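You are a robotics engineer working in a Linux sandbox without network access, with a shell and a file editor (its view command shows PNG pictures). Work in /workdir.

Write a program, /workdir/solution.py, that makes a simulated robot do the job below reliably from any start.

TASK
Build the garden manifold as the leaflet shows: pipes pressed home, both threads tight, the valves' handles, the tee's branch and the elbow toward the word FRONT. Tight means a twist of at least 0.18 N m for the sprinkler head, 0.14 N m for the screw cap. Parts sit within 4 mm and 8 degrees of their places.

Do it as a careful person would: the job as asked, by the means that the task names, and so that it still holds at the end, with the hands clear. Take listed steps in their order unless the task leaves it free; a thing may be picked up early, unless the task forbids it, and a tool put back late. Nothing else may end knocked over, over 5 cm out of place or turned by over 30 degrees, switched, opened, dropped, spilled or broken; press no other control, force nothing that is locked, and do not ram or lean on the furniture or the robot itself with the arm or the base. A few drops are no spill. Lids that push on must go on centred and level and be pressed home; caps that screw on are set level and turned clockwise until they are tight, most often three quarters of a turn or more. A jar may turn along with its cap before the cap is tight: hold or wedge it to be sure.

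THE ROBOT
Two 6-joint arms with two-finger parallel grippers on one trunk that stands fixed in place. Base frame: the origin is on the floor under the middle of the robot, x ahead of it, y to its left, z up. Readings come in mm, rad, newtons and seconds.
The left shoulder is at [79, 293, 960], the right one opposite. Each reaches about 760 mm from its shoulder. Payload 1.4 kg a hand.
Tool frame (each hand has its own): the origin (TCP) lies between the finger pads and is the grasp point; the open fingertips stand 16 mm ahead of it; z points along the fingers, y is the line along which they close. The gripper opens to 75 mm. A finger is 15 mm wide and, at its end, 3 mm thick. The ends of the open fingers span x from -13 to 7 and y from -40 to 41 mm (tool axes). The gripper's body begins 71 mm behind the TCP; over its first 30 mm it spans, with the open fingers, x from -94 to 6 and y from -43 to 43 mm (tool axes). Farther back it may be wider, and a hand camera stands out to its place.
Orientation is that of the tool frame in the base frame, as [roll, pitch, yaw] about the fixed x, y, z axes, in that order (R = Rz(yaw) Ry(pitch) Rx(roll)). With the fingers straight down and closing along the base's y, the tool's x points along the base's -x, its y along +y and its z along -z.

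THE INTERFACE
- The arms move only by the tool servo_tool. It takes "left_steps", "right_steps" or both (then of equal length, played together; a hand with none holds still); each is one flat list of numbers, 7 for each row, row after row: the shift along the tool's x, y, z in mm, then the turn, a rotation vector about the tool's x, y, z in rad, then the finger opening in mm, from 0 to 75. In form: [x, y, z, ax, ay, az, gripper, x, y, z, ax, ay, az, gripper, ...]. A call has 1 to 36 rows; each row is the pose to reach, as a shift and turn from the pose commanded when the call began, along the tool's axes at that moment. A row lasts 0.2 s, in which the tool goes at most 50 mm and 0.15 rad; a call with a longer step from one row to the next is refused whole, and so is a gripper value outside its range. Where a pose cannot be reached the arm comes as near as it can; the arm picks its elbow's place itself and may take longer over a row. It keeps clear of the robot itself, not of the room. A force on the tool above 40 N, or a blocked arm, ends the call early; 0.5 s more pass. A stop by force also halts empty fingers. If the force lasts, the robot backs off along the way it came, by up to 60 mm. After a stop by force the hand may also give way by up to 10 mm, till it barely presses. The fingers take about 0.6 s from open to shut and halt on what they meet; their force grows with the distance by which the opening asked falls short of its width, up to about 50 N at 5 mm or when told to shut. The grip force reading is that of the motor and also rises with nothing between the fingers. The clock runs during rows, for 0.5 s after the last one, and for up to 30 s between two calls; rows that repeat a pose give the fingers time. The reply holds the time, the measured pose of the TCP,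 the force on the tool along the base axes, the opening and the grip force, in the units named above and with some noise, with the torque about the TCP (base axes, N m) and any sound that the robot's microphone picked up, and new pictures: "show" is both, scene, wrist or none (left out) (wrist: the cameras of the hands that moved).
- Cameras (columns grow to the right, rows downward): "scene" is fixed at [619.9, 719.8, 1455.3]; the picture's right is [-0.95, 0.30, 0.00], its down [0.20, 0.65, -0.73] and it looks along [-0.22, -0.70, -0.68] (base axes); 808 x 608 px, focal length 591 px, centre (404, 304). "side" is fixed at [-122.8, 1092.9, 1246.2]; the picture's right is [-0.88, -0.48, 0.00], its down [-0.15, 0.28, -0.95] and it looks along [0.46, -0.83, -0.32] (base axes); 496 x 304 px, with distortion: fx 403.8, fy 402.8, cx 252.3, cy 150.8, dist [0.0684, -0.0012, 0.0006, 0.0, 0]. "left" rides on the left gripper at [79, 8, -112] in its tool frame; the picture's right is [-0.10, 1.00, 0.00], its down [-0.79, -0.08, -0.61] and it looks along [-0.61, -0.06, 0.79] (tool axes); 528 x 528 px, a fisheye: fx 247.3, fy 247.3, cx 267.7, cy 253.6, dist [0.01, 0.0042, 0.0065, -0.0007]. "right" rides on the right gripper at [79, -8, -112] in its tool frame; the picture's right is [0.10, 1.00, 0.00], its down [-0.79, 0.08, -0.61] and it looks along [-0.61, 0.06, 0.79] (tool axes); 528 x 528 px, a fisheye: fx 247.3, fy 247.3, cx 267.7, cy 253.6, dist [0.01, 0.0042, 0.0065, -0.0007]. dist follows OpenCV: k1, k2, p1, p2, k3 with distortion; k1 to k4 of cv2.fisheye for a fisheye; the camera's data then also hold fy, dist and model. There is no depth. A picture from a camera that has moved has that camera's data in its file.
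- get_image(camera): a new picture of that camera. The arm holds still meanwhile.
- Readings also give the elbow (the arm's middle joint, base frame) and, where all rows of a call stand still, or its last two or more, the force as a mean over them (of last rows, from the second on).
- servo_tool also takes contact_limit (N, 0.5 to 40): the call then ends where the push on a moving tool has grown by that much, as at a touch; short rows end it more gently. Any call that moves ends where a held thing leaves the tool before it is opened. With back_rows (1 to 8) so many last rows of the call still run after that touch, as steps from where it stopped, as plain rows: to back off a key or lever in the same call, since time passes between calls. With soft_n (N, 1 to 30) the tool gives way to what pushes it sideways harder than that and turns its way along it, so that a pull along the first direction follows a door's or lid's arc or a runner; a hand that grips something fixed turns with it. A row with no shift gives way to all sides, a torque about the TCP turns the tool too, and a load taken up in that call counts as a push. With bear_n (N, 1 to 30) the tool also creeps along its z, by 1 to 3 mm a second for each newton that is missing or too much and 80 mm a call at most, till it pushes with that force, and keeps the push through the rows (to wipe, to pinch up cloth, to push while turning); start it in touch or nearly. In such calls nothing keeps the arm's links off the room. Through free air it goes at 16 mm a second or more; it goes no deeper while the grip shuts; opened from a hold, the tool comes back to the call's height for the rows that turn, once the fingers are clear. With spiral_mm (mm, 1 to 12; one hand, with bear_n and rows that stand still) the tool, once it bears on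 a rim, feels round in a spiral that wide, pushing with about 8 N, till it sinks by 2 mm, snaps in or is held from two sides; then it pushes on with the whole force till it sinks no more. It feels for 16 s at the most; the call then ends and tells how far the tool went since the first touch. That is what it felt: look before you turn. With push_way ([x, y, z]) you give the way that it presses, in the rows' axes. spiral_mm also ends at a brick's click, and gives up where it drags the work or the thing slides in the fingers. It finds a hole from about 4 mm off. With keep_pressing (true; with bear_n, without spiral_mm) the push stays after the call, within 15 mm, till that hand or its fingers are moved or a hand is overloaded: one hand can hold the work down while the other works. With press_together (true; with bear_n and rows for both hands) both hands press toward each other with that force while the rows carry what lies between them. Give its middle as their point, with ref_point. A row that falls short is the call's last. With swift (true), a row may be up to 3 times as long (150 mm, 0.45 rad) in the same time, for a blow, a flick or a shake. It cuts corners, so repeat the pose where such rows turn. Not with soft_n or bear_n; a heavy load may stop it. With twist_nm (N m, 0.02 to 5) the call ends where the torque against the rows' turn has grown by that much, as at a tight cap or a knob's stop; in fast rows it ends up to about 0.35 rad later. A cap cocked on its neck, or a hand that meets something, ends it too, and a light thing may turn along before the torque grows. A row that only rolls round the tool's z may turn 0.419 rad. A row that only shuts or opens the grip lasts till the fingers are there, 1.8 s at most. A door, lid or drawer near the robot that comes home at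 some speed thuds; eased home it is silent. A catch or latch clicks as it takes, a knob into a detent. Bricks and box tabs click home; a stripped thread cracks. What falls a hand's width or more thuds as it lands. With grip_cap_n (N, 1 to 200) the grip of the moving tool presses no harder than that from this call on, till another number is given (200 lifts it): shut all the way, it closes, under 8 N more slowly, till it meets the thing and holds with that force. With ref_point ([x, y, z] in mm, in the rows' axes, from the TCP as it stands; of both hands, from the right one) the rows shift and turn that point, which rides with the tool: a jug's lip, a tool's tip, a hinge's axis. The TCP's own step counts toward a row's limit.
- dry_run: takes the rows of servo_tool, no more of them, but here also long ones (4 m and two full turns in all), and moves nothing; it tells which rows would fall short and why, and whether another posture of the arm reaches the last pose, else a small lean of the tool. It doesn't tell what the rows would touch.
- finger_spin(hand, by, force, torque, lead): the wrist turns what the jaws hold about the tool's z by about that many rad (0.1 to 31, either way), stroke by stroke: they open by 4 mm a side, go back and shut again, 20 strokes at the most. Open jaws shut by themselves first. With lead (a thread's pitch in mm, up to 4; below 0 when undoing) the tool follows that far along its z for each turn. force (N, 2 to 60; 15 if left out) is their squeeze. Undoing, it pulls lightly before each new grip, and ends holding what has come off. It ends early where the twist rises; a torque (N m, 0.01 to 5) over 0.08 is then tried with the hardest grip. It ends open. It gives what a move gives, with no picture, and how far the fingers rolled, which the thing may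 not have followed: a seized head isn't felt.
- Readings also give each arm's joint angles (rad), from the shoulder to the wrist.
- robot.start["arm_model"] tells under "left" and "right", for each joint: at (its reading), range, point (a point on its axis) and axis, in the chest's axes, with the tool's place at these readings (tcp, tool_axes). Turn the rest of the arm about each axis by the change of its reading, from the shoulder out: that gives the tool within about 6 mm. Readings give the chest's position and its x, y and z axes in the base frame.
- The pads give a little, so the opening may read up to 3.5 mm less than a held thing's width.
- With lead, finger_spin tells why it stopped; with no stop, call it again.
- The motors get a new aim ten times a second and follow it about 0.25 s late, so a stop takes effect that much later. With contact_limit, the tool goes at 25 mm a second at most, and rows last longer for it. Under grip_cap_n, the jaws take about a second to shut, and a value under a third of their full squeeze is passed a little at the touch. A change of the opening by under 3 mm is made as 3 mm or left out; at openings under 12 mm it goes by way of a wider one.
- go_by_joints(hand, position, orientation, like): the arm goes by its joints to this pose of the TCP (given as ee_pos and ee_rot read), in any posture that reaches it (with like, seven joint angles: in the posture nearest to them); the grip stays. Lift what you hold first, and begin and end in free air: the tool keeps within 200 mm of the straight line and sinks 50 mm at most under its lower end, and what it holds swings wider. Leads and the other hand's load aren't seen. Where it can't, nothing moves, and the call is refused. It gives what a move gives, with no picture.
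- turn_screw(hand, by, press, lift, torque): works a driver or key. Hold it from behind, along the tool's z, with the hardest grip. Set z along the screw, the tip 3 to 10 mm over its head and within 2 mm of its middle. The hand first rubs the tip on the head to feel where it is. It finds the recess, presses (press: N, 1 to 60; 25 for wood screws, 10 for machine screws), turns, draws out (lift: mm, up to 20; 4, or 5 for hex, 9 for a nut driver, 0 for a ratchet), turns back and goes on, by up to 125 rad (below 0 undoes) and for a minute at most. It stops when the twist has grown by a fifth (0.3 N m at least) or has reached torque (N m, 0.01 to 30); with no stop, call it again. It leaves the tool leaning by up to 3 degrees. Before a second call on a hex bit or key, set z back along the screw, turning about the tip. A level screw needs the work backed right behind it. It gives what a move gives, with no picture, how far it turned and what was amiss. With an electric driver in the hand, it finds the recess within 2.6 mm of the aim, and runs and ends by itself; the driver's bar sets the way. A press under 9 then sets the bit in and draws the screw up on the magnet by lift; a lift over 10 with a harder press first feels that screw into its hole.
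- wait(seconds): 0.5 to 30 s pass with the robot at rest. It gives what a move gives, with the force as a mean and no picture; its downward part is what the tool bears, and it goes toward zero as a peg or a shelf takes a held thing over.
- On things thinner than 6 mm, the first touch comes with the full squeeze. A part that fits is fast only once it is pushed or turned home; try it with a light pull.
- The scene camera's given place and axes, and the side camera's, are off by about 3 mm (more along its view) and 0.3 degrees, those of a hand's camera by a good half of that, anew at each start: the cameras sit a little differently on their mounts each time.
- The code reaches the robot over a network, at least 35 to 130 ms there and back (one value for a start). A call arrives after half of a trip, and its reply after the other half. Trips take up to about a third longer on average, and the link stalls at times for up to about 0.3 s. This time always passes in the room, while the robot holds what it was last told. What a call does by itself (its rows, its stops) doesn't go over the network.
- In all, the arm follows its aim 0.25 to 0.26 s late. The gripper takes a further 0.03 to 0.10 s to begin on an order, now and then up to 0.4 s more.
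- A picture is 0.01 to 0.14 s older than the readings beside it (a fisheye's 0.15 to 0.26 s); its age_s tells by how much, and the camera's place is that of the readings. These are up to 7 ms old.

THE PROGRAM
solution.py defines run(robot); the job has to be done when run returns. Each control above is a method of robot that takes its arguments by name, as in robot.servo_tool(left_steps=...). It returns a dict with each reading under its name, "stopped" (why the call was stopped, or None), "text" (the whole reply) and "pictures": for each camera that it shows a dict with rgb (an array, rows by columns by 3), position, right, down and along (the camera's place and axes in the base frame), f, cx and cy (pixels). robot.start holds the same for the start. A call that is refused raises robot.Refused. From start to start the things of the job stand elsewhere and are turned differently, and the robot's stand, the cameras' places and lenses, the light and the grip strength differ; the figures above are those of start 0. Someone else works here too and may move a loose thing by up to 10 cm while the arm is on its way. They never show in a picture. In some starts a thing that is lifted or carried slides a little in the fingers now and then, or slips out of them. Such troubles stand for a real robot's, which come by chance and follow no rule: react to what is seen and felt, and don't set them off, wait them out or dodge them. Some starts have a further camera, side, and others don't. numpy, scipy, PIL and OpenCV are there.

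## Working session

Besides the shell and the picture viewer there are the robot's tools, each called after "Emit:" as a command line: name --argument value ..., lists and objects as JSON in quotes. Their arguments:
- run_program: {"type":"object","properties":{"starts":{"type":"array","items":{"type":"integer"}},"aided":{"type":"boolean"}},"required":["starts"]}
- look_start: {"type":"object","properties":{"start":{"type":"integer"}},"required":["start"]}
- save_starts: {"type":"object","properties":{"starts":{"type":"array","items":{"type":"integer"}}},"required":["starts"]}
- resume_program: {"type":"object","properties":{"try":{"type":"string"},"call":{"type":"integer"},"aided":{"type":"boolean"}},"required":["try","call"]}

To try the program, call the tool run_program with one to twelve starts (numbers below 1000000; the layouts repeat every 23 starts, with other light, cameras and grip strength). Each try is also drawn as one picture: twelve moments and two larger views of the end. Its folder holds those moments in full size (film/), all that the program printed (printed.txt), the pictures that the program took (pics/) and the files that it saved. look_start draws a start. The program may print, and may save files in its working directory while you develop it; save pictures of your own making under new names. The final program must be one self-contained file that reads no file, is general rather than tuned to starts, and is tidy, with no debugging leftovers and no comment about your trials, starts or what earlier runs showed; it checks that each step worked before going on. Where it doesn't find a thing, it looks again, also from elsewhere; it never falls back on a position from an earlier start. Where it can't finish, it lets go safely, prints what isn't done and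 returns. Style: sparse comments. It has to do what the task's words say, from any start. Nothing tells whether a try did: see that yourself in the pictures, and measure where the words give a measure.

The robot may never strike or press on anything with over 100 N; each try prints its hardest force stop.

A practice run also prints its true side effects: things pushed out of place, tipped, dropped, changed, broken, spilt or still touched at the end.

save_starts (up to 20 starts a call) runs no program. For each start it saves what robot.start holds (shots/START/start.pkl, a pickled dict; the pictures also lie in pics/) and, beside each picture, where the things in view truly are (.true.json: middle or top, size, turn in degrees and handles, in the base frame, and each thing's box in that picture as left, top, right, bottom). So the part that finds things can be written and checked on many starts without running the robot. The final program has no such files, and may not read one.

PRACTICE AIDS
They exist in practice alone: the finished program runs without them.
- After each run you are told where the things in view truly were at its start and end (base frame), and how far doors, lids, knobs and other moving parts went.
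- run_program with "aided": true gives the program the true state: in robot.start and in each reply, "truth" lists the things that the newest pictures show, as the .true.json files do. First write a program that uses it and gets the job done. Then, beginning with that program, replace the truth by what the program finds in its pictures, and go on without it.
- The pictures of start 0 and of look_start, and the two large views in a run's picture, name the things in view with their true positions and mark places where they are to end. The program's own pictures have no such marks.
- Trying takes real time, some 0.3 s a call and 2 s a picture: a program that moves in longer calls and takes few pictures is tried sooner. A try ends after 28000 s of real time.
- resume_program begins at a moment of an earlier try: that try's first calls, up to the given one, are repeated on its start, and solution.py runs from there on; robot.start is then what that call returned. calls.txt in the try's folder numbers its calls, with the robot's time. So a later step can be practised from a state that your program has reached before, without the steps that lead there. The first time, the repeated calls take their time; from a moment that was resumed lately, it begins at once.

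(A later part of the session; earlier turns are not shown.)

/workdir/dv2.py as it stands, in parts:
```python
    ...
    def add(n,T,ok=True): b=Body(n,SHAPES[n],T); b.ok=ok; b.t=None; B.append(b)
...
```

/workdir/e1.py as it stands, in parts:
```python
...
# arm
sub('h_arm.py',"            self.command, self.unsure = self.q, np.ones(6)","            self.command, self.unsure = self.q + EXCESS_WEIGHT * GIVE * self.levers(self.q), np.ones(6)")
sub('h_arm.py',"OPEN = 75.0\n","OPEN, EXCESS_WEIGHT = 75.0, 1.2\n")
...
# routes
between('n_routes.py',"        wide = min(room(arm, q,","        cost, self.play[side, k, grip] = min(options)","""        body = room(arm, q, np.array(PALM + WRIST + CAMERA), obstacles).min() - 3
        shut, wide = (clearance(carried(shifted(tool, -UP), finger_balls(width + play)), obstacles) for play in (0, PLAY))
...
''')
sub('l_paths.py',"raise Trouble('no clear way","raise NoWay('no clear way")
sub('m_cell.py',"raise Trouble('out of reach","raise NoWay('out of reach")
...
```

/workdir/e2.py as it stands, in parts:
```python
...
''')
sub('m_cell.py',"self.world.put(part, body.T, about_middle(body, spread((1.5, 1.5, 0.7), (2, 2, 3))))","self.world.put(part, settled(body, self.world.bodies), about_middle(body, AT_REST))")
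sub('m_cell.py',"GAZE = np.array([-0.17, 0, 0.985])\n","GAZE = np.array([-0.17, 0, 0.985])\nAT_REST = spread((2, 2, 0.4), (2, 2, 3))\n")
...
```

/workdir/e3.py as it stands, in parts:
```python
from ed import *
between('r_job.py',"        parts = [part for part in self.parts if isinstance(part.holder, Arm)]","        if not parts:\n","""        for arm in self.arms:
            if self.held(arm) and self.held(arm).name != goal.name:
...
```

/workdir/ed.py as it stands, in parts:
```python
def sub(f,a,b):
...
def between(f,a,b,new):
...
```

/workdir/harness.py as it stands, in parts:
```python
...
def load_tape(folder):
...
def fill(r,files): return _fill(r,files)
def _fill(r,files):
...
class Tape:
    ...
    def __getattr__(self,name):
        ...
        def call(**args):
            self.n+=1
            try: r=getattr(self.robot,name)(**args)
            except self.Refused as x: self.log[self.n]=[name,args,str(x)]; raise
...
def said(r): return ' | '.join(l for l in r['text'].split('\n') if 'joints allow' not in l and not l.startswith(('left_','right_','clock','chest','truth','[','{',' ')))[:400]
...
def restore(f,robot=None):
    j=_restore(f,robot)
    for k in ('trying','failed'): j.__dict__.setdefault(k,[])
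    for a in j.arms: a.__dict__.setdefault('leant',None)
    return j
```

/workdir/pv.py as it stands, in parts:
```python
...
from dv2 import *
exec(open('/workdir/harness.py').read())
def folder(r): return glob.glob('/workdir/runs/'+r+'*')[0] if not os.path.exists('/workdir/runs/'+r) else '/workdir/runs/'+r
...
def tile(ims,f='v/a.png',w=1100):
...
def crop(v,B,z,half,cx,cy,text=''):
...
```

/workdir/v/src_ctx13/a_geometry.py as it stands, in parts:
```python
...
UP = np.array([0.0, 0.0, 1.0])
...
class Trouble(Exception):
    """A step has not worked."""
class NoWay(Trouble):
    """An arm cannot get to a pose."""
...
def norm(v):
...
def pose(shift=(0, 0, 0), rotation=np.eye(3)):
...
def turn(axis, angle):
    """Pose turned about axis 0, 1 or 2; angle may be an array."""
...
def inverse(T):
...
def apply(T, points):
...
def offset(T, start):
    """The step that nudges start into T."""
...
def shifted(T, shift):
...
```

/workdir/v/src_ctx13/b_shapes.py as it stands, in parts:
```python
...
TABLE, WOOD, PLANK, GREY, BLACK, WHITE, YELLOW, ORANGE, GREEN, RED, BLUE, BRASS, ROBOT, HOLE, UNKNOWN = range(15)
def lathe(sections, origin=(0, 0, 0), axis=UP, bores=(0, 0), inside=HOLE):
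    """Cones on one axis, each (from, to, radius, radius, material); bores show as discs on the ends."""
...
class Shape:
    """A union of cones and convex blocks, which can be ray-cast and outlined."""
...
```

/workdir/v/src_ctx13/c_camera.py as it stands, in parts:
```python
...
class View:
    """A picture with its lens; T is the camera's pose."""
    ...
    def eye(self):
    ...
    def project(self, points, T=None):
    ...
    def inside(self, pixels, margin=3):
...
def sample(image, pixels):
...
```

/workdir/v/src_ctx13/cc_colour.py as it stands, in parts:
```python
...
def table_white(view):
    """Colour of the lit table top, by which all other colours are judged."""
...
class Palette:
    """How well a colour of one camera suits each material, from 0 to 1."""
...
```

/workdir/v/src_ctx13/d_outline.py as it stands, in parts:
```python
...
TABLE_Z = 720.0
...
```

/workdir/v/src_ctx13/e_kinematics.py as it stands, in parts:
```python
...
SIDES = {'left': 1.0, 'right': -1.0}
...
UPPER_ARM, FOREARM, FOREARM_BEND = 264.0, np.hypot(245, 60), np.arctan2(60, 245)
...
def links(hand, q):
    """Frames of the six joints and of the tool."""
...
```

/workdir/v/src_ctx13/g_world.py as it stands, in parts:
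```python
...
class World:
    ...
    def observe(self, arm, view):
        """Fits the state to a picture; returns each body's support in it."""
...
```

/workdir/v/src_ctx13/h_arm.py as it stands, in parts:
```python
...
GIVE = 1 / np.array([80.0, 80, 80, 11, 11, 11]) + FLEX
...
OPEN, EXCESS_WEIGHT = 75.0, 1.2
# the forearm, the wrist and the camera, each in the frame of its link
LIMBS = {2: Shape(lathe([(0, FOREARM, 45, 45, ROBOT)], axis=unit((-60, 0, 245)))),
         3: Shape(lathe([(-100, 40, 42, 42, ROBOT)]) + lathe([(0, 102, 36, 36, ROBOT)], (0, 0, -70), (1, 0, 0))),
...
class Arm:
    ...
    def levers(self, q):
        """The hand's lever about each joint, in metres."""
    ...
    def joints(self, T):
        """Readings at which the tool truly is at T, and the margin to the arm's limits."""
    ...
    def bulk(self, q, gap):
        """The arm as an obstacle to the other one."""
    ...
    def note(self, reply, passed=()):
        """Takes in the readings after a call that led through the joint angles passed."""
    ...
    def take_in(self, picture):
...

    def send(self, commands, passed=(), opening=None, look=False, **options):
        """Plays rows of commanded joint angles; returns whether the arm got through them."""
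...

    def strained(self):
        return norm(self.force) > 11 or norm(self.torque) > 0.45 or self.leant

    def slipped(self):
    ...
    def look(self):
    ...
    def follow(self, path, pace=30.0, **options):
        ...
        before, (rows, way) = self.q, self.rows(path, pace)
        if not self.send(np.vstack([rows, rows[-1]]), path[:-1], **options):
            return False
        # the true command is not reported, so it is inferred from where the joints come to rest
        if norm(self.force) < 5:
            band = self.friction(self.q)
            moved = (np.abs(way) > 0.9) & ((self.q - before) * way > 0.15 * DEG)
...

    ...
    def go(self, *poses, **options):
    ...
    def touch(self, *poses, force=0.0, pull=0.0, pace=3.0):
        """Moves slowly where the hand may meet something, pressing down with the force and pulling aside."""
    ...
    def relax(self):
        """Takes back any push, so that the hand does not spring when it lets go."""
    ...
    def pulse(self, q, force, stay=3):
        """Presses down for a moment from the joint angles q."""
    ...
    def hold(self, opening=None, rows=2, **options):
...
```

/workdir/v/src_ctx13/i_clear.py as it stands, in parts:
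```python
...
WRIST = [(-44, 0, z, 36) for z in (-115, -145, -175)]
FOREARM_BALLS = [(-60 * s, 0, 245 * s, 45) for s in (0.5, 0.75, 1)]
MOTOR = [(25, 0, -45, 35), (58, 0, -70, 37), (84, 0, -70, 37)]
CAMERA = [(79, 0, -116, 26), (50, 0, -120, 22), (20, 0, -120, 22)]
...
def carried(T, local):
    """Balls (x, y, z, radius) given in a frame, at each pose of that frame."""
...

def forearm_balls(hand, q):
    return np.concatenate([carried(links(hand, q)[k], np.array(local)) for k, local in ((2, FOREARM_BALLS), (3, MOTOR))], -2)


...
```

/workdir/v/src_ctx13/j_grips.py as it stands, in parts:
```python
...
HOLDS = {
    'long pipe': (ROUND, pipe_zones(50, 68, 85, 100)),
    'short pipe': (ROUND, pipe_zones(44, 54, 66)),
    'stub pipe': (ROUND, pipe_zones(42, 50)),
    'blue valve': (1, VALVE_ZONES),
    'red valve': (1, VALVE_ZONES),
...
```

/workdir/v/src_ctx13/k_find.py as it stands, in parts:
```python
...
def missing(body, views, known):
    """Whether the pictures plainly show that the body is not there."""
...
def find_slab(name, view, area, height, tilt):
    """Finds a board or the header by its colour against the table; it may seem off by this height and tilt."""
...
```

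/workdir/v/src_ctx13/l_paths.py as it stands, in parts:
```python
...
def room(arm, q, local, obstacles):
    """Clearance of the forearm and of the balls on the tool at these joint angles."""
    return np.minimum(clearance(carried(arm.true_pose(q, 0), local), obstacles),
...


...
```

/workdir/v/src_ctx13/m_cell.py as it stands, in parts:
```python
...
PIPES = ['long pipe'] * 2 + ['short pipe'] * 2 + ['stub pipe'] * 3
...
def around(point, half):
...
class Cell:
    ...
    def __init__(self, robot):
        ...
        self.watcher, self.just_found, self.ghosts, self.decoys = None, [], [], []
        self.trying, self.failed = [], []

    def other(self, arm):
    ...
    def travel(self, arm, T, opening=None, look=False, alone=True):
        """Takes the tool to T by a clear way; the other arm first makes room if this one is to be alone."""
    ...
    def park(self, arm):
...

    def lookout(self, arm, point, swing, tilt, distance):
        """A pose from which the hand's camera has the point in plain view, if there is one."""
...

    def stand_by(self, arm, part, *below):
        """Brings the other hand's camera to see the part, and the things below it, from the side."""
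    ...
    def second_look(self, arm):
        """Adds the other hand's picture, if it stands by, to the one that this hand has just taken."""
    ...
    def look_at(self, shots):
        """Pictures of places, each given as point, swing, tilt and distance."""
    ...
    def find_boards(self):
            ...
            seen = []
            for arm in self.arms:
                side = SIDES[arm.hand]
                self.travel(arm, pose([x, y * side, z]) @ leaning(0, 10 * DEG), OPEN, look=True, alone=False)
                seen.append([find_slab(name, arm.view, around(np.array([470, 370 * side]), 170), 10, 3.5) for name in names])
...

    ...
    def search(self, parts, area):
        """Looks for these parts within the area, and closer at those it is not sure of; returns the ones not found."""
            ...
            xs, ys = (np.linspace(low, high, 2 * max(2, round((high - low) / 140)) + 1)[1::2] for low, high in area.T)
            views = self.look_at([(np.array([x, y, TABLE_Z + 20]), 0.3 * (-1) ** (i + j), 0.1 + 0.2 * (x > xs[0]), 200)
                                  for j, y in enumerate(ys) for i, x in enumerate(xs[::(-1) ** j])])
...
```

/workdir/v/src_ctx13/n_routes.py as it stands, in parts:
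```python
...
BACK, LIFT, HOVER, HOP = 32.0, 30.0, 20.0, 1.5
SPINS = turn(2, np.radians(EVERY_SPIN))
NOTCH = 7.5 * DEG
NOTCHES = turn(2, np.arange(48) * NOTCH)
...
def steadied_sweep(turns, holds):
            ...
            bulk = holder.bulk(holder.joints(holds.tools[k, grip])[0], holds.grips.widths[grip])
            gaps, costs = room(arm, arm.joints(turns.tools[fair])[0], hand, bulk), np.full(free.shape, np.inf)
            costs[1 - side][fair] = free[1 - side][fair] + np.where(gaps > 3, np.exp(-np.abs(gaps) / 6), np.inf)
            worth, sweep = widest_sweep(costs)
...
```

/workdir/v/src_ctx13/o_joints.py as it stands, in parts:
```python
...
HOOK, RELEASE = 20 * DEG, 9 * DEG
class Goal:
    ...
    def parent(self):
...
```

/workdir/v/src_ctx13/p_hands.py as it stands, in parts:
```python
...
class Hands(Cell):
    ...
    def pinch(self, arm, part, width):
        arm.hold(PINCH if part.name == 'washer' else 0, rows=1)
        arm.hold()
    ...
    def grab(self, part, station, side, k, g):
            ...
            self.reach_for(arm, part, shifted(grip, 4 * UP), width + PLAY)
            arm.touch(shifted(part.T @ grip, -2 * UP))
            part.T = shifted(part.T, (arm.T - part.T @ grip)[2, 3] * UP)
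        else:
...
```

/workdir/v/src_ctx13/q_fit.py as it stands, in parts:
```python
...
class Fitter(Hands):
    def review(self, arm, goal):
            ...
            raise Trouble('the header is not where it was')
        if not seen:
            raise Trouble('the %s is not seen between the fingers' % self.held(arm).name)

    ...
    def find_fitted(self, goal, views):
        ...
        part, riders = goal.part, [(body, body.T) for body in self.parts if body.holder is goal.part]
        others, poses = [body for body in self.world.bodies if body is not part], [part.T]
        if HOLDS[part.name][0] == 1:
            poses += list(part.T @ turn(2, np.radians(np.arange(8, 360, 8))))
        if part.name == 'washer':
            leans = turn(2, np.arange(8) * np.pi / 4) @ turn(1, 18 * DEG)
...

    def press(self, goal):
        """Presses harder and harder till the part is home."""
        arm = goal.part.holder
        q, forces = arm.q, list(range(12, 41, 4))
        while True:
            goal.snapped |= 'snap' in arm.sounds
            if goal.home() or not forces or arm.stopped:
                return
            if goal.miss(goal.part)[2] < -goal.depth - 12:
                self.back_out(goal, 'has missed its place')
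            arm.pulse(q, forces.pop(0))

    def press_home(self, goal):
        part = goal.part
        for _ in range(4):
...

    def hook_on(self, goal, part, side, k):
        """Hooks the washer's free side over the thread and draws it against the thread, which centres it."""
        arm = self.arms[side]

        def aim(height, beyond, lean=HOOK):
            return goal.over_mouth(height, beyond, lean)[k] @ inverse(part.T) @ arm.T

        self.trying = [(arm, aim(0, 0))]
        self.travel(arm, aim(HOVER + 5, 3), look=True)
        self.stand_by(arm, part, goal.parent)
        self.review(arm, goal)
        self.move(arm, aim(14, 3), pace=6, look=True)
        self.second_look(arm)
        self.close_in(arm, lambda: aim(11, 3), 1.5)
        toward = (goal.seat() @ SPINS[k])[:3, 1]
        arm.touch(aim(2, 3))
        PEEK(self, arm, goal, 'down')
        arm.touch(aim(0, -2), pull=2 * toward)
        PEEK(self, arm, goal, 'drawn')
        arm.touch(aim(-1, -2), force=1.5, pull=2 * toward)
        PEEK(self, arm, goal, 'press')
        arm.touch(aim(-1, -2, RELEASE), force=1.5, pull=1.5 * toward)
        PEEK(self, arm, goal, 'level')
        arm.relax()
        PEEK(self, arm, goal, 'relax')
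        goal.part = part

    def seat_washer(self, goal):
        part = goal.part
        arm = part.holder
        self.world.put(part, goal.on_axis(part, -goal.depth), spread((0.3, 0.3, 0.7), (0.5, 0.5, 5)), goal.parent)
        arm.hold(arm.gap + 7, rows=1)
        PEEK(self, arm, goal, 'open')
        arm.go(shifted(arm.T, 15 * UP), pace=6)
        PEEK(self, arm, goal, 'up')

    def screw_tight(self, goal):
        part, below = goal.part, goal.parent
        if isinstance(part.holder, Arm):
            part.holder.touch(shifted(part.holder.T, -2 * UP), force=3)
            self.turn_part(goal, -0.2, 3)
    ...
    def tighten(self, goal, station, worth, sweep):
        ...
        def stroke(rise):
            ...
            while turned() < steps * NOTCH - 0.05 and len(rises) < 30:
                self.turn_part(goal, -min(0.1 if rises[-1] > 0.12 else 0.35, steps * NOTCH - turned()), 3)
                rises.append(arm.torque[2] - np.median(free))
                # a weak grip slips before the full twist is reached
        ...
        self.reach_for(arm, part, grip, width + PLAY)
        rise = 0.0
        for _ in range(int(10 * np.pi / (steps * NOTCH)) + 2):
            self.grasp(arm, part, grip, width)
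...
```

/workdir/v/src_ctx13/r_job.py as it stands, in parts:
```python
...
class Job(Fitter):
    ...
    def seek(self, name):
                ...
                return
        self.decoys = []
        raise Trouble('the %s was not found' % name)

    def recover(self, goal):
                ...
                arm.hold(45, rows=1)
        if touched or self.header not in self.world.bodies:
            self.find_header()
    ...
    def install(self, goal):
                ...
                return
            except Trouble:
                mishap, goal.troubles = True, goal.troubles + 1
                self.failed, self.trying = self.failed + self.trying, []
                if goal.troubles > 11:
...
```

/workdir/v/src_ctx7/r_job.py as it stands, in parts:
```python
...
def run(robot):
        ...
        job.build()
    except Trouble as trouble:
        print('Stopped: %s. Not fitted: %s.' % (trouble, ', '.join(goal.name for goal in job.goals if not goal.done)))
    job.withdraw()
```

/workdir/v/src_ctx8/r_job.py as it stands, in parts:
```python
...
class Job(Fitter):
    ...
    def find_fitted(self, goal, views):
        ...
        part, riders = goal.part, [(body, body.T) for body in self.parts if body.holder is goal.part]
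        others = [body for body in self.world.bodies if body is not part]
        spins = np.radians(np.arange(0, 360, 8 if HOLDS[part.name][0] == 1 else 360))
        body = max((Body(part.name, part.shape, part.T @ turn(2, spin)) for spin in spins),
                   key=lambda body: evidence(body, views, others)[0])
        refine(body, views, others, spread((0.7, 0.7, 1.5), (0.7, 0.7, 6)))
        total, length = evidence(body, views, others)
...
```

```bash
cd /workdir && cat > e.py <<'EOF'
from ed import *
# --- arm
between('h_arm.py','    def send(self','    def strained','''    def steps(self, commands, openings):
        steps = inverse(links(self.hand, self.command)[6]) @ links(self.hand, commands)[6]
        rows = np.c_[steps[:, :3, 3], Rotation.from_matrix(steps[:, :3, :3]).as_rotvec(), openings]
        return {self.hand + '_steps': np.round(rows, 5).ravel().tolist()}

    def within_reach(self, path):
        """How many of these joint angles the robot would let the arm reach, one after the other."""
        reply = self.robot.dry_run(**self.steps(path + self.command - self.q, [self.opening] * len(path)))
        short = re.search(self.hand + r' hand would fall short: row (\\d+)', reply['text'])
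        return int(short[1]) - 1 if short else len(path)

    def send(self, commands, passed=(), opening=None, look=False):
        """Plays rows of commanded joint angles, with any new opening from halfway on; returns whether it got through."""
        opening, rows = self.opening if opening is None else opening, [self.command]
        for command in commands:
            step = offset(*links(self.hand, np.array([command, rows[-1]]))[6])
            rows += list(np.linspace(rows[-1], command, int(max(norm(step[:3]) / 44, norm(step[3:]) / 0.13)) + 2)[1:])
        half, rows = (len(rows) - 1) // 2, np.array(rows[1:] + rows[-1:] * (2 if look else 0))
        letting_go = self.opening == 0 < opening
        for chunk in np.array_split(np.arange(len(rows)), len(rows) // 34 + 1):
            openings = np.where(chunk < half, self.opening, opening)
            reply = self.robot.servo_tool(**self.steps(rows[chunk], openings),
                                          **({'show': 'wrist'} if look and chunk[-1] == len(rows) - 1 else {}))
            self.command, self.opening = rows[chunk[-1]], float(openings[-1])
            self.stopped, self.leant = reply['stopped'], 'leant on' in reply['text']
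            self.sounds += ' ' + str(reply.get('heard', ''))
            through = not self.stopped and all(float(mm) <= 2 for mm in re.findall(r'short by ([\\d.]+) mm', reply['text']))
            if not through:
                break
        self.note(reply, passed if through else ())
        if letting_go or not through:
            self.command, self.unsure = self.q + EXCESS_WEIGHT * GIVE * self.levers(self.q), np.ones(6)
        if look and through:
            self.view = self.take_in(reply['pictures'][self.hand])
            self.support = self.world.observe(self, self.view)
        elif look and self.stopped:
            self.look()
        return through

''')
sub('h_arm.py','''        if not self.send(np.vstack([rows, rows[-1]]), path[:-1], **options):
            return False
''','''        if not self.send(np.vstack([rows, rows[-1]]), path[:-1], **options):
            if not self.stopped:
                raise NoWay('the %s arm has fallen short' % self.hand)
            return False
''')
sub('h_arm.py','''# the forearm, the wrist and the camera, each in the frame of its link
LIMBS = {2:''','''# the upper arm, the forearm, the wrist and the camera, each in the frame of its link
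LIMBS = {1: Shape(lathe([(100, UPPER_ARM + 20, 45, 45, ROBOT)])),
         2:''')
sub('i_clear.py','''FOREARM_BALLS = [(-60 * s, 0, 245 * s, 45) for s in (0.5, 0.75, 1)]
''','''UPPER_ARM_BALLS = [(0, 0, UPPER_ARM * s, 45) for s in (0.75, 1)]
FOREARM_BALLS = [(-60 * s, 0, 245 * s, 45) for s in (0.25, 0.5, 0.75, 1)]
''')
sub('i_clear.py','''    return np.concatenate([carried(links(hand, q)[k], np.array(local)) for k, local in ((2, FOREARM_BALLS), (3, MOTOR))], -2)
''','''    frames = links(hand, q)[1:4]
    return np.concatenate([carried(T, np.array(local)) for T, local in zip(frames, (UPPER_ARM_BALLS, FOREARM_BALLS, MOTOR))], -2)
''')
sub('i_clear.py','def forearm_balls','def arm_balls'); sub('l_paths.py','forearm_balls','arm_balls'); sub('l_paths.py','Clearance of the forearm and','Clearance of the arm and')
# --- hands
sub('p_hands.py',"arm.hold(PINCH if part.name == 'washer' else 0, rows=1)","arm.hold(0, rows=1)")
sub('p_hands.py','''            arm.touch(shifted(part.T @ grip, -2 * UP))
''','''            arm.touch(shifted(part.T @ grip, -2 * UP), force=3)
            arm.relax()
''')
# --- fitting
sub('q_fit.py','''        if not seen:
            raise Trouble('the %s is not seen between''','''        if goal.below and missing(goal.parent, views, self.world.bodies):
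            raise Trouble('the %s is not seen in its place' % goal.parent.name)
        if not seen:
            raise Trouble('the %s is not seen between''')
sub('q_fit.py','''        others, poses = [body for body in self.world.bodies if body is not part], [part.T]
        if HOLDS[part.name][0] == 1:
            poses += list(part.T @ turn(2, np.radians(np.arange(8, 360, 8))))
''','''        others = [body for body in self.world.bodies if body is not part]
        poses = [part.T] + [goal.on_axis(part, -goal.depth)] * int(goal.miss(part)[2] > 2.5 - goal.depth)
        if HOLDS[part.name][0] == 1:
            poses = [T @ spin for T in poses for spin in turn(2, np.radians(np.arange(0, 360, 8)))]
''')
between('q_fit.py','    def press(self','    def press_home','''    def press(self, goal):
        """Presses harder and harder till the part is home; only a pipe that is nearly down gets the full force."""
        arm = goal.part.holder
        q, forces = arm.q, list(range(12, 41, 4))
        while True:
            goal.snapped |= 'snap' in arm.sounds
            left = goal.miss(goal.part)[2] + goal.depth
            if goal.home() or not forces or arm.stopped or (forces[0] > 16 and (left > 6 or goal.name not in PIPES)):
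                return
            if left < -12:
                self.back_out(goal, 'has missed its place')
            arm.pulse(q, forces.pop(0))

''')
between('q_fit.py','    def hook_on','    def screw_tight','''    def hook_on(self, goal, part, side, k):
        """Lowers the washer, leaning, so that its free side goes over the thread."""
        arm = self.arms[side]

        def aim(height):
            return goal.over_mouth(height, 3, HOOK)[k] @ inverse(part.T) @ arm.T

        self.trying = [(arm, aim(0))]
        self.travel(arm, aim(HOVER + 5), look=True)
        self.stand_by(arm, part, goal.parent)
        self.review(arm, goal)
        self.move(arm, aim(14), pace=6, look=True)
        self.second_look(arm)
        self.close_in(arm, lambda: aim(11), 1.5)
        arm.touch(aim(2))
        goal.part = part

    def seat_washer(self, goal):
        """Draws the hooked washer against the thread, which centres it, and lets it drop."""
        part, arm = goal.part, goal.part.holder
        if not isinstance(arm, Arm):
            return
        k = round(goal.spin(part) / (2 * np.pi) * len(SPINS)) % len(SPINS)
        back = (goal.seat() @ SPINS[k])[:3, 1]
        for strokes in [[(0, HOOK, 0), (-1, HOOK, 1.5), (-1, RELEASE, 1.5)]] + [[(-1, HOOK, 1.5), (-1, RELEASE, 1.5)]] * 2:
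            for height, lean, force in strokes:
                arm.touch(goal.over_mouth(height, -2, lean)[k] @ inverse(part.T) @ arm.T, force=force, pull=2 * back)
            arm.relax()
            if norm(goal.miss(part)[:2]) > 6 or not -8 < goal.miss(part)[2] < 1:
                self.back_out(goal, 'has not caught on the thread')
            arm.hold(arm.gap + 8, rows=1)
            arm.hold(0, rows=1)
            arm.hold()
            if arm.slipped():
                break
        else:
            self.back_out(goal, 'does not drop')
        # it may hang askew on the thread, so the shut fingers pat it down
        arm.touch(shifted(arm.T, 1.5 * back), shifted(arm.T, 1.5 * back - 7 * UP))
        arm.go(shifted(arm.T, 17 * UP), pace=6)
        self.leave(goal, -goal.depth)

''')
sub('q_fit.py','''                self.turn_part(goal, -min(0.1 if rises[-1] > 0.12 else 0.35, steps * NOTCH - turned()), 3)
''','''                if not self.turn_part(goal, -min(0.1 if rises[-1] > 0.12 else 0.35, steps * NOTCH - turned()), 3):
                    break
''')
sub('q_fit.py','''        rise = 0.0
        for _ in range(int(10''','''        ahead = arm.joints(part.T @ NOTCHES[-np.arange(1, steps + 3)] @ grip)[0]
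        steps, rise = min(steps, arm.within_reach(ahead) - 1), 0.0
        if steps < 2:
            raise Trouble('no room to turn the ' + part.name)
        for _ in range(int(10''')
sub('n_routes.py','''            gaps, costs = room(arm, arm.joints(turns.tools[fair])[0], hand, bulk), np.full(free.shape, np.inf)
''','''            q, costs = arm.joints(turns.tools[fair])[0], np.full(free.shape, np.inf)
            gaps = np.minimum(room(arm, q, hand, bulk[-1:]), room(arm, q, hand, bulk[:-1]) - 7)
''')
# --- job
sub('m_cell.py','''        self.trying, self.failed = [], []
''','''        self.trying, self.failed, self.slant = [], [], 0.3
''')
sub('m_cell.py','''            views = self.look_at([(np.array([x, y, TABLE_Z + 20]), 0.3 * (-1) ** (i + j), 0.1 + 0.2 * (x > xs[0]), 200)''','''            views = self.look_at([(np.array([x, y, TABLE_Z + 20]), self.slant * (-1) ** (i + j), 0.1 + 0.2 * (x > xs[0]), 200)''')
sub('r_job.py','''        self.decoys = []
        raise Trouble('the %s was not found' % name)''','''        self.decoys, self.slant = [], 0.2 - 1.5 * np.clip(self.slant, -0.4, 0.4)
        raise Lost('the %s was not found' % name)''')
sub('r_job.py','''            except Trouble:
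                mishap, goal.troubles = True, goal.troubles + 1
''','''            except Trouble as trouble:
                mishap, goal.troubles = True, goal.troubles + (3 if isinstance(trouble, Lost) else 1)
''')
EOF
python e.py; grep -n -A6 "class Trouble" src/*.py; sed -n 1,30p src/b_shapes.py
```

```text
src/a_geometry.py:18:class Trouble(Exception):
src/a_geometry.py-19-    """A step has not worked."""
src/a_geometry.py-20-
src/a_geometry.py-21-
src/a_geometry.py-22-class NoWay(Trouble):
src/a_geometry.py-23-    """An arm cannot get to a pose."""
src/a_geometry.py-24-


# ---------------------------------------------------------------- shapes

TABLE, WOOD, PLANK, GREY, BLACK, WHITE, YELLOW, ORANGE, GREEN, RED, BLUE, BRASS, ROBOT, HOLE, UNKNOWN = range(15)


def lathe(sections, origin=(0, 0, 0), axis=UP, bores=(0, 0), inside=HOLE):
    """Cones on one axis, each (from, to, radius, radius, material); bores show as discs on the ends."""
    origin, axis = np.array(origin, float), np.array(axis, float)
    ends = (sections[0][0], sections[-1][1])
    discs = [(z - 0.03, z + 0.03, r, r, inside) for z, r in zip(ends, bores) if r]
    return [('cone', origin + a * axis, origin + b * axis, ra, rb, material)
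            for a, b, ra, rb, material in list(sections) + discs]


def block(corners, material):
    return [('block', np.array(corners, float), material)]


def box(xs, ys, zs, material):
    return block([(x, y, z) for x in xs for y in ys for z in zs], material)


def hexagon(zs, radius, material, x=0.0):
    return block([(x + radius * np.sin(k * np.pi / 3), radius * np.cos(k * np.pi / 3), z)
                  for k in range(6) for z in zs], material)


class Shape:
```

```bash
cd /workdir && cat > e.py <<'EOF'
from ed import *
sub('a_geometry.py','''    """An arm cannot get to a pose."""
''','''    """An arm cannot get to a pose."""


class Lost(Trouble):
    """A part is nowhere to be seen."""
''')
sub('m_cell.py','''    def lookout(self''','''    def park_both(self):
        with suppress(NoWay):
            self.park(self.arms[0])
        for arm in self.arms[::-1]:
            self.park(arm)

    def lookout(self''')
sub('m_cell.py','''        for arm in self.arms:
            self.park(arm)
        manifold''','''        self.park_both()
        manifold''')
sub('r_job.py','''        for arm in self.arms:
            self.park(arm)
''','''        self.park_both()
''')
sub('r_job.py','''        if touched or self.header not in''','''        self.park_both()
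        if touched or self.header not in''')
sub('/workdir/harness.py','''            self.n+=1
''','''            if self.last['clock']>globals().get('CLOCK',3900): raise TapeEnd
            self.n+=1
''')
sub('/workdir/harness.py',"for k in ('trying','failed'): j.__dict__.setdefault(k,[])","for k in ('trying','failed'): j.__dict__.setdefault(k,[])\n    j.__dict__.setdefault('slant',0.3)")
EOF
python e.py; ./go.sh; ls runs | grep 029; cat runs/029_start108/out.txt | head -30; ls runs/029_start108/pics; cat pv.py | head -40
```

```text
029_start100
029_start103
029_start106
029_start108
029_start110
029_start112
029_start114
029_start92
029_start95
029_start97
>find_boards #0 t=0 
    1l travel<find_boards g75.0 F(1 -0 -0) Tz0.02
    2r travel<find_boards g75.0 F(-1 -0 -1) Tz0.00
    3l travel<find_boards g75.0 F(0 -0 -2) Tz0.00
    4r travel<find_boards g75.0 F(0 1 -0) Tz-0.02
    5l travel<find_boards g75.0 F(-2 -1 -0) Tz-0.05
    6r travel<find_boards g75.0 F(-2 -1 -0) Tz0.02
    7l travel<find_boards g75.0 F(3 -1 0) Tz0.05
    8r travel<find_boards g75.0 F(1 -0 2) Tz0.00
!!TROUBLE find_boards 8 the two boards were not found
Stopped: the two boards were not found.
>withdraw #8 t=47 
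    9l travel<park g75.0 F(1 -1 -2) Tz0.01
    10r travel<park g75.0 F(1 1 -2) Tz-0.02
Not done: screw cap, long pipe, long pipe, short pipe, short pipe, adaptor, blue valve, red valve, tee, washer, sprinkler head, stub pipe, stub pipe, stub pipe, hose tail, elbow, stop end.
END calls 10 clock 54.8 cpu 34 rss 281
000_left.json
000_left.png
000_right.json
000_right.png
000_scene.json
000_scene.png
000_side.json
000_side.png
001_left.json
001_left.png
002_right.json
002_right.png
004_left.json
004_left.png
006_right.json
006_right.png
008_left.json
008_left.png
010_right.json
010_right.png
012_left.json
012_left.png
014_right.json
014_right.png
# pv.py run call[,call..] [zoom half cx cy] : wrist pictures of these calls; O=0 leaves out the overlay
from dv2 import *
exec(open('/workdir/harness.py').read())
def folder(r): return glob.glob('/workdir/runs/'+r+'*')[0] if not os.path.exists('/workdir/runs/'+r) else '/workdir/runs/'+r
_pal={}
def look_of(log,files,n):
    while len(log[n])<4: n+=1
    e=log[n][3]; v=View(_fill(log[n][2],files)['pictures'][e['hand']]); v.T=e['view']; v.hands=[Body('hand',gripper(round(e["gap"]),True),e['tool'])]
    k=tuple(e['white']); v.palette=_pal[k]=_pal.get(k) or Palette(e['white']); B=[Body(m,SHAPES[m],T) for m,T,h in e['bodies']]
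    for b,(m,T,h) in zip(B,e['bodies']): b.held=h
    return n,v,B
def tile(ims,f='v/a.png',w=1100):
    k=max(1,min(len(ims),int(w/ims[0].shape[1]))); ims=ims+[ims[0]*0]*(-len(ims)%k); cv2.imwrite(f,np.vstack([np.hstack(ims[i:i+k]) for i in range(0,len(ims),k)]))
def crop(v,B,z,half,cx,cy,text=''):
    im=draw(v,Outline(v,B,B+v.hands) if B else None,z); cx,cy=np.clip([cx,cy],half,528-half); im=im[int(z*(cy-half)):,int(z*(cx-half)):][:int(2*z*half),:int(2*z*half)].copy(); cv2.putText(im,text,(3,14),0,.5,(0,0,255)); return im
if __name__=='__main__':
    log,files=load_tape(folder(sys.argv[1])); z,half,cx,cy=[float(x) for x in (sys.argv[3:]+['2','80','267','220'][len(sys.argv)-3:])]; ims=[]
    for n in map(int,sys.argv[2].split(',')):
        n,v,B=look_of(log,files,n); ims.append(crop(v,B*(os.environ.get('O')!='0'),z,half,cx,cy,str(n)))
    tile(ims)
```

```bash
cd /workdir && cat > q.py <<'EOF'
from pv import *
log,files=load_tape(folder('029_start108')); ims=[]
for n in (1,2,3,4):
    hand='left' if n%2 else 'right'
    v=View(_fill(log[n][2],files)['pictures'][hand]); v.palette=Palette(table_white(v)); v.hands=[]
    side=SIDES[hand]
    r=[find_slab(name,v,around(np.array([470,370*side]),170),10,3.5) for name in ('pipe board','fittings board')]
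    print(n,v.palette.white,[(b.name,b.T[:3,3].round(),round(np.degrees(np.arctan2(b.T[1,0],b.T[0,0]))),round(b.sureness,2)) for b in r])
    print([(t['name'],t['centre'],t['yaw']) for t in log[n][2]['truth'] if 'board' in t['name']])
    ims.append(crop(v,r,1,264,264,264,str(n)))
tile(ims[:2])
EOF
python q.py; sed -n '/^def find_slab/,$p' src/k_find.py | tail -12; cat src/cc_colour.py
```

```text
            scores = (sample(mask, pixels) * view.inside(pixels)) @ signs / len(signs)
            scores -= 0.002 * norm(tries[:, 2:5] / steps[2:5]) ** 2
            best = np.argsort(-scores)[:20]
            tries = np.repeat(tries[best], 15, 0) + random.normal(size=(300, 6)) * steps * 0.86 ** k
        results.append((scores[best[0]], poses[best[0]]))
    score, T = max(results, key=lambda result: result[0])
    T = T @ turn(2, np.pi * (T[0, 1] < 0))
    bodies = [Body(name, SHAPES[name], T @ turn(2, angle)) for angle in (0, np.pi)[:1 + (name == 'header')]]
    for body in bodies:
        refine(body, [view], [], spread((5, 5, min(height, 5)), (min(tilt, 1.5), min(tilt, 1.5), 2)))
        body.sureness = score
    return max(bodies, key=lambda body: evidence(body, [view], [])[0])


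# ---------------------------------------------------------------- colours

# material, weight, mean of (log brightness, red - green, blue - green) against the table, Cholesky factor
COLOURS = (
    (TABLE, 0.13, -0.45, 0.03, -0.07, 0.193, -0.002, 0.02, -0.009, -0.013, 0.032),
    (TABLE, 0.86, -0.02, 0, -0.01, 0.135, -0.004, 0.015, 0.011, -0.008, 0.022),
    (TABLE, 0.01, 0.04, -0.08, 0.1, 0.101, -0.002, 0.015, 0.004, -0.008, 0.032),
    (WOOD, 0.39, -0.81, 0.18, -0.21, 0.233, 0.018, 0.032, 0.008, -0.016, 0.03),
    (WOOD, 0.61, -0.44, 0.2, -0.28, 0.159, -0.025, 0.031, -0.012, 0.008, 0.038),
    (PLANK, 0.41, -1.3, 0.19, -0.13, 0.42, -0.045, 0.052, 0.055, -0.049, 0.04),
    (PLANK, 0.59, -0.85, 0.22, -0.1, 0.16, 0.023, 0.047, -0.006, -0.028, 0.025),
    (GREY, 0.05, -0.97, 0.1, -0.12, 0.495, 0, 0.065, -0.012, -0.077, 0.056),
    (GREY, 0.67, -1.01, -0.04, 0.08, 0.234, -0.027, 0.043, 0.033, -0.039, 0.032),
    (GREY, 0.28, -0.4, -0.1, 0.15, 0.243, 0.011, 0.03, -0.009, -0.02, 0.024),
    (BLACK, 0.54, -1.84, 0.15, -0.19, 0.298, -0.006, 0.039, -0.006, -0.033, 0.049),
    (BLACK, 0.46, -1.42, 0.08, -0.1, 0.408, 0.008, 0.072, 0.002, -0.098, 0.045),
    (WHITE, 0.7, -0.62, 0.03, -0.04, 0.216, -0.011, 0.029, 0.011, -0.02, 0.028),
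    (WHITE, 0.3, 0.06, -0.03, 0.06, 0.145, -0.004, 0.018, 0.013, -0.011, 0.021),
    (YELLOW, 0.14, -1.19, 0.2, -1.36, 0.203, 0.007, 0.045, 0.05, -0.086, 0.199),
    (YELLOW, 0.86, -0.49, 0.1, -1.26, 0.245, -0.039, 0.03, 0.184, 0.06, 0.224),
    (ORANGE, 0.65, -1.22, 0.63, -0.92, 0.241, 0.033, 0.056, 0.007, -0.116, 0.123),
    (ORANGE, 0.35, -0.57, 0.53, -0.59, 0.215, -0.082, 0.072, 0.033, -0.02, 0.164),
    (GREEN, 1, -1.32, -0.5, -0.47, 0.265, -0.048, 0.132, 0.056, 0.017, 0.065),
    (RED, 0.74, -1.44, 1.12, -0.19, 0.183, 0.032, 0.113, 0.033, 0.007, 0.073),
    (RED, 0.26, -1.11, 1.11, -0.01, 0.242, -0.062, 0.128, 0.026, -0.005, 0.036),
    (BLUE, 0.56, -1.24, -0.22, 0.54, 0.202, -0.031, 0.085, 0.034, -0.071, 0.041),
    (BLUE, 0.44, -1.07, -0.37, 0.66, 0.235, -0.002, 0.086, 0.032, -0.049, 0.037),
    (BRASS, 0.63, -1.11, 0.27, -0.93, 0.341, -0.016, 0.04, 0.02, 0.023, 0.137),
    (BRASS, 0.37, -0.24, 0.12, -0.69, 0.245, -0.064, 0.039, 0.218, -0.092, 0.14),
    (HOLE, 1, -1.74, -0.09, 0.11, 0.312, -0.003, 0.052, 0.01, -0.04, 0.041),
)
LEVELS = 56
# how often a material is seen in the hand's deep shadow
IN_SHADE = {WHITE: 0.12, GREY: 0.15, **dict.fromkeys((YELLOW, ORANGE, GREEN, RED, BLUE), 0.3)}


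def table_white(view):
    """Colour of the lit table top, by which all other colours are judged."""
    grid = np.stack(np.meshgrid(np.arange(20, 510, 3.0), np.arange(10, 300, 3.0)), -1).reshape(-1, 2)
    rays = view.rays(grid)
    x, y, _ = (view.eye + rays * (TABLE_Z - view.eye[2]) / np.minimum(rays[:, 2:], -0.1)).T
    colours = sample(view.rgb, grid[view.inside(grid) & (x > 250) & (x < 620) & (np.abs(y) < 600)])
    light = colours.mean(1)
    table = colours[light > 0.72 * np.percentile(light, 90)]
    unclipped = table[table.max(1) <= max(245, np.percentile(table.max(1), 15))]
    tint = np.median(unclipped / unclipped.mean(1, keepdims=True), 0)
    return tint * np.percentile(table.mean(1), 70)


class Palette:
    """How well a colour of one camera suits each material, from 0 to 1."""

    def __init__(self, white):
        self.white, steps = white, 255 * ((np.arange(LEVELS) + 0.5) / LEVELS) ** 2
        rgb = np.stack(np.meshgrid(steps, steps, steps, indexing='ij'), -1).reshape(-1, 3)
        r, g, b = np.log(rgb / white + 0.06).T
        hues = np.stack([(r + g + b) / 3, r - g, b - g], -1)
        density = np.zeros((LEVELS ** 3, UNKNOWN + 1), np.float32)
        for material, weight, *numbers in COLOURS:
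            L = np.zeros((3, 3))
            L[np.tril_indices(3)] = numbers[3:]
            for share, shade in ((1, (0, 0, 0)), (IN_SHADE.get(material, 0), (0.8 if material == WHITE else 0.5, 0, 0.2 * numbers[2]))):
                z = (hues + shade - numbers[:3]) @ np.linalg.inv(L).T
                density[:, material] += share * weight / np.linalg.det(L) * (1 + dot(z, z) / 7) ** -5
        self.table = density / (density.max(1, keepdims=True) + 0.3)
        clipped = (rgb.max(1) > 245) & (rgb.min(1) > 200)
        self.table[np.ix_(clipped, [TABLE, WHITE, GREY])] = 1, 1, 0.1
        self.table[:, BLACK] = np.maximum(self.table[:, BLACK], 0.6 * self.table[:, HOLE])
        self.table[:, ROBOT] = self.table[:, [BLACK, HOLE]].max(1)
        self.table[:, HOLE] = np.clip(-0.4 - hues[:, 0], 0, 1)

    @staticmethod
    def index(rgb):
        r, g, b = np.moveaxis((np.sqrt(np.maximum(rgb, 0) / 255.1) * LEVELS).astype(np.int32), -1, 0)
        return (r * LEVELS + g) * LEVELS + b

    def suits(self, rgb, material):
        return self.table[self.index(rgb), material]Traceback (most recent call last):
  File "/workdir/q.py", line 5, in <module>
    v=View(_fill(log[n][2],files)['pictures'][hand]); v.palette=Palette(table_white(v)); v.hands=[]
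           ^^^^^
NameError: name '_fill' is not defined. Did you mean: 'fill'?
```

View /workdir/v/a.png

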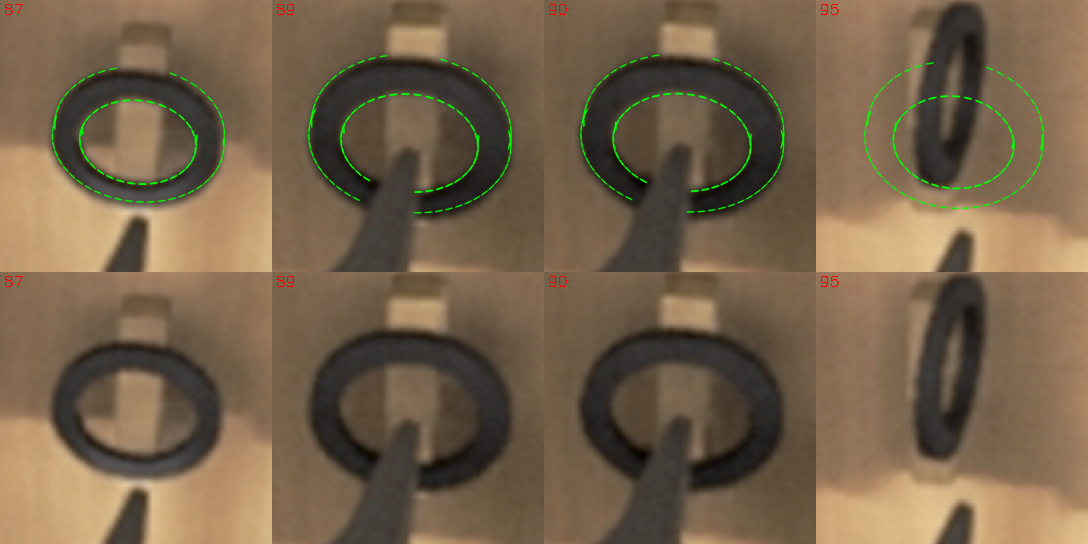

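```bash
cd /workdir && sed -i 's/_fill(/fill(/' q.py && python q.py
```

```text
1 [222.4  211.44 197.  ] [('pipe board', array([516., 333., 730.]), -89, np.float64(0.71)), ('fittings board', array([519., 287., 726.]), -89, np.float64(0.46))]
[]
2 [263.75 256.85 244.51] [('pipe board', array([ 449., -366.,  701.]), -2, np.float64(0.41)), ('fittings board', array([ 507., -354.,  711.]), -91, np.float64(0.44))]
[]
3 [214.35 203.73 189.75] [('pipe board', array([517., 341., 730.]), -89, np.float64(0.68)), ('fittings board', array([519., 294., 727.]), -89, np.float64(0.44))]
[]
4 [261.44 254.87 247.33] [('pipe board', array([ 452., -357.,  697.]), -3, np.float64(0.41)), ('fittings board', array([ 507., -354.,  714.]), -91, np.float64(0.42))]
[]
```

View /workdir/v/a.png

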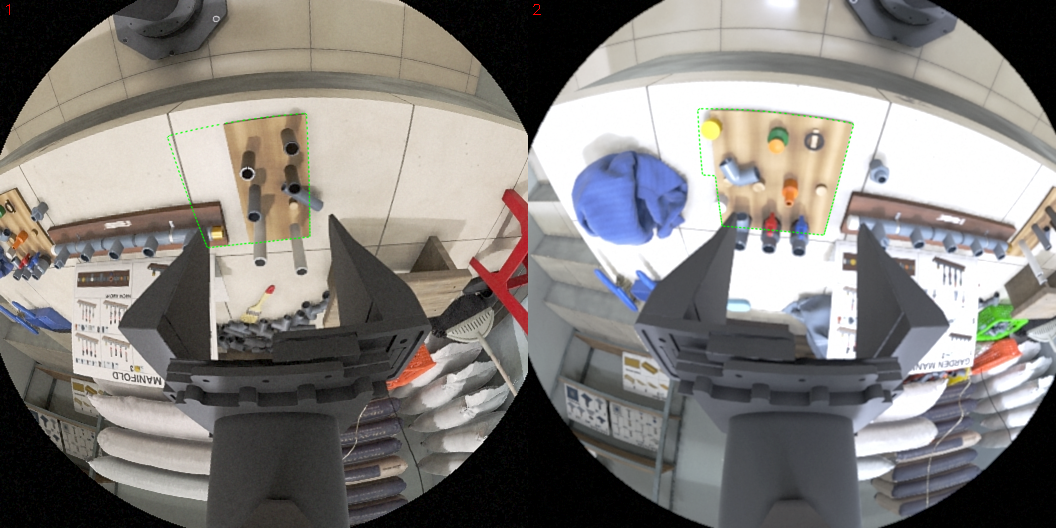

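```bash
cd /workdir && cat > q.py <<'EOF'
from pv import *
seen=set(); R=[]
for d in sorted(glob.glob('runs/0[0-3]*_start*')):
    s=int(d.split('start')[1])
    if s in seen or not os.path.exists(d+'/out.txt') or not open(d+'/out.txt').readline().startswith('>find_boards #0'): continue
    seen.add(s)
    try: log,files=load_tape(d)
    except Exception: continue
    for n in (1,2):
        hand='left' if n%2 else 'right'
        try: v=View(fill(log[n][2],files)['pictures'][hand])
        except Exception: continue
        w=table_white(v)
        grid = np.stack(np.meshgrid(np.arange(20, 510, 3.0), np.arange(10, 300, 3.0)), -1).reshape(-1, 2)
        rays = v.rays(grid)
        x, y, _ = (v.eye + rays * (TABLE_Z - v.eye[2]) / np.minimum(rays[:, 2:], -0.1)).T
        c = sample(v.rgb, grid[v.inside(grid) & (x > 250) & (x < 620) & (np.abs(y) < 600)])
        r,g,b=np.log(c/w+0.06).T; wood=(abs(r-g-0.2)<0.08)&(abs(b-g+0.28)<0.1)
        L=((r+g+b)/3)[wood]
        print(s,hand[0],w.round(),'clip %.2f'%np.mean(c.max(1)>250),wood.sum(),np.percentile(L,[50,80]).round(2),np.median((r-g)[wood]).round(2),np.median((b-g)[wood]).round(2),'finger %.2f'%(v.rgb[420:470,240:300].mean()/w.mean()))
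EOF
python q.py | sort -t'p' -k2 | awk '{print}' | sort -k7 | column -c 200 | head -50
```

```text
bash: column: command not found
```

```bash
cd /workdir && python q.py > o1.txt; sort -k7 o1.txt | sed 's/clip //; s/finger //' | awk 'NR%3==0 || NR>40'
```

```text
92 r [222. 222. 211.] 0.00 1128 [-0.38 -0.27] 0.16 -0.28 0.09
69 r [222. 217. 193.] 0.00 1239 [-0.48 -0.35] 0.19 -0.27 0.18
100 r [209. 201. 180.] 0.00 1362 [-0.41 -0.29] 0.19 -0.28 0.14
112 r [193. 178. 152.] 0.00 1441 [-0.5  -0.36] 0.21 -0.24 0.13
114 r [205. 204. 193.] 0.00 1538 [-0.39 -0.26] 0.16 -0.28 0.08
51 r [193. 189. 172.] 0.00 1628 [-0.46 -0.31] 0.2 -0.25 0.13
112 l [202. 195. 174.] 0.00 680 [-0.53 -0.45] 0.22 -0.21 0.14
97 l [226. 214. 197.] 0.00 769 [-0.5  -0.41] 0.2 -0.22 0.14
126 l [224. 214. 190.] 0.00 792 [-0.52 -0.4 ] 0.2 -0.27 0.12
46 l [223. 220. 209.] 0.00 826 [-0.49 -0.38] 0.16 -0.28 0.10
63 l [219. 214. 193.] 0.00 856 [-0.5  -0.41] 0.2 -0.27 0.15
114 l [210. 210. 199.] 0.00 921 [-0.47 -0.38] 0.17 -0.28 0.08
68 l [192. 186. 164.] 0.00 929 [-0.51 -0.41] 0.2 -0.27 0.11
106 l [214. 205. 186.] 0.00 950 [-0.48 -0.36] 0.18 -0.28 0.10
100 l [211. 205. 182.] 0.00 970 [-0.57 -0.44] 0.21 -0.23 0.13
60 r [232. 228. 206.] 0.01 1381 [-0.4 -0.3] 0.17 -0.3 0.16
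106 r [232. 226. 213.] 0.01 1414 [-0.39 -0.28] 0.17 -0.28 0.09
74 r [239. 217. 192.] 0.01 1536 [-0.39 -0.29] 0.17 -0.3 0.14
110 l [238. 228. 205.] 0.02 705 [-0.51 -0.39] 0.18 -0.25 0.11
85 r [243. 232. 204.] 0.03 1257 [-0.44 -0.33] 0.2 -0.27 0.18
89 r [244. 244. 233.] 0.04 1154 [-0.37 -0.29] 0.16 -0.29 0.11
63 r [245. 230. 194.] 0.06 1512 [-0.42 -0.29] 0.18 -0.29 0.16
95 l [249. 232. 202.] 0.10 925 [-0.49 -0.37] 0.2 -0.29 0.13
126 r [275. 252. 220.] 0.33 704 [-0.42 -0.35] 0.15 -0.25 0.15
108 r [264. 257. 245.] 0.34 451 [-0.35 -0.3 ] 0.14 -0.21 0.18
80 r [280. 255. 215.] 0.37 968 [-0.37 -0.28] 0.18 -0.26 0.10
80 l [263. 253. 221.] 0.41 602 [-0.42 -0.32] 0.23 -0.26 0.11
```

```bash
cd /workdir && cat > q.py <<'EOF'
from pv import *
for run,n in (('029_start108',2),('029_start108',1),('029_start92',2),('029_start112',2)):
    log,files=load_tape(folder(run)); hand='left' if n%2 else 'right'
    v=View(fill(log[n][2],files)['pictures'][hand]); v.palette=Palette(table_white(v)); v.hands=[]; w=v.palette.white
    b=max((find_slab(name,v,around(np.array([470,370*SIDES[hand]]),170),10,3.5) for name in ('pipe board','fittings board')),key=lambda b:b.sureness)
    P=np.random.default_rng(0).uniform(-1,1,(2000,3))*b.shape.half*[.9,.9,0]+[0,0,8]
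    c=sample(v.rgb,v.project(apply(b.T,P))); r,g,bb=np.log(c/w+0.06).T
    print(run,n,b.name,w.round(),np.median(c,0),np.percentile((r+g+bb)/3,[25,50,75]).round(2),np.percentile(r-g,[25,50,75]).round(2),np.percentile(bb-g,[25,50,75]).round(2))
    if run[-3:]=='108' and n==2:
        for k in (1,1.1,1.2,1.3,1.45):
            for tint in ((1,1,1),(1,1.02,1.06)):
                v.palette=Palette(w*k*tint); print(k,tint,round(find_slab('fittings board',v,around(np.array([470,-370]),170),10,3.5).sureness,2))
EOF
python q.py
```

```text
029_start108 2 fittings board [264. 257. 245.] [199.6  166.84 127.19] [-0.64 -0.37 -0.24] [0.09 0.12 0.16] [-0.2  -0.17 -0.1 ]
1 (1, 1, 1) 0.44
1 (1, 1.02, 1.06) 0.56
1.1 (1, 1, 1) 0.43
1.1 (1, 1.02, 1.06) 0.55
1.2 (1, 1, 1) 0.43
1.2 (1, 1.02, 1.06) 0.54
1.3 (1, 1, 1) 0.42
1.3 (1, 1.02, 1.06) 0.53
1.45 (1, 1, 1) 0.43
1.45 (1, 1.02, 1.06) 0.53
029_start108 1 pipe board [222. 211. 197.] [138.11 105.72  76.59] [-0.88 -0.59 -0.47] [0.12 0.17 0.2 ] [-0.27 -0.23 -0.14]
029_start92 2 fittings board [222. 222. 211.] [168.7  141.12  96.17] [-0.88 -0.41 -0.28] [0.12 0.15 0.18] [-0.29 -0.26 -0.22]
029_start112 2 fittings board [193. 178. 152.] [127.62  91.84  61.11] [-0.77 -0.55 -0.41] [0.15 0.2  0.23] [-0.27 -0.23 -0.19]
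```

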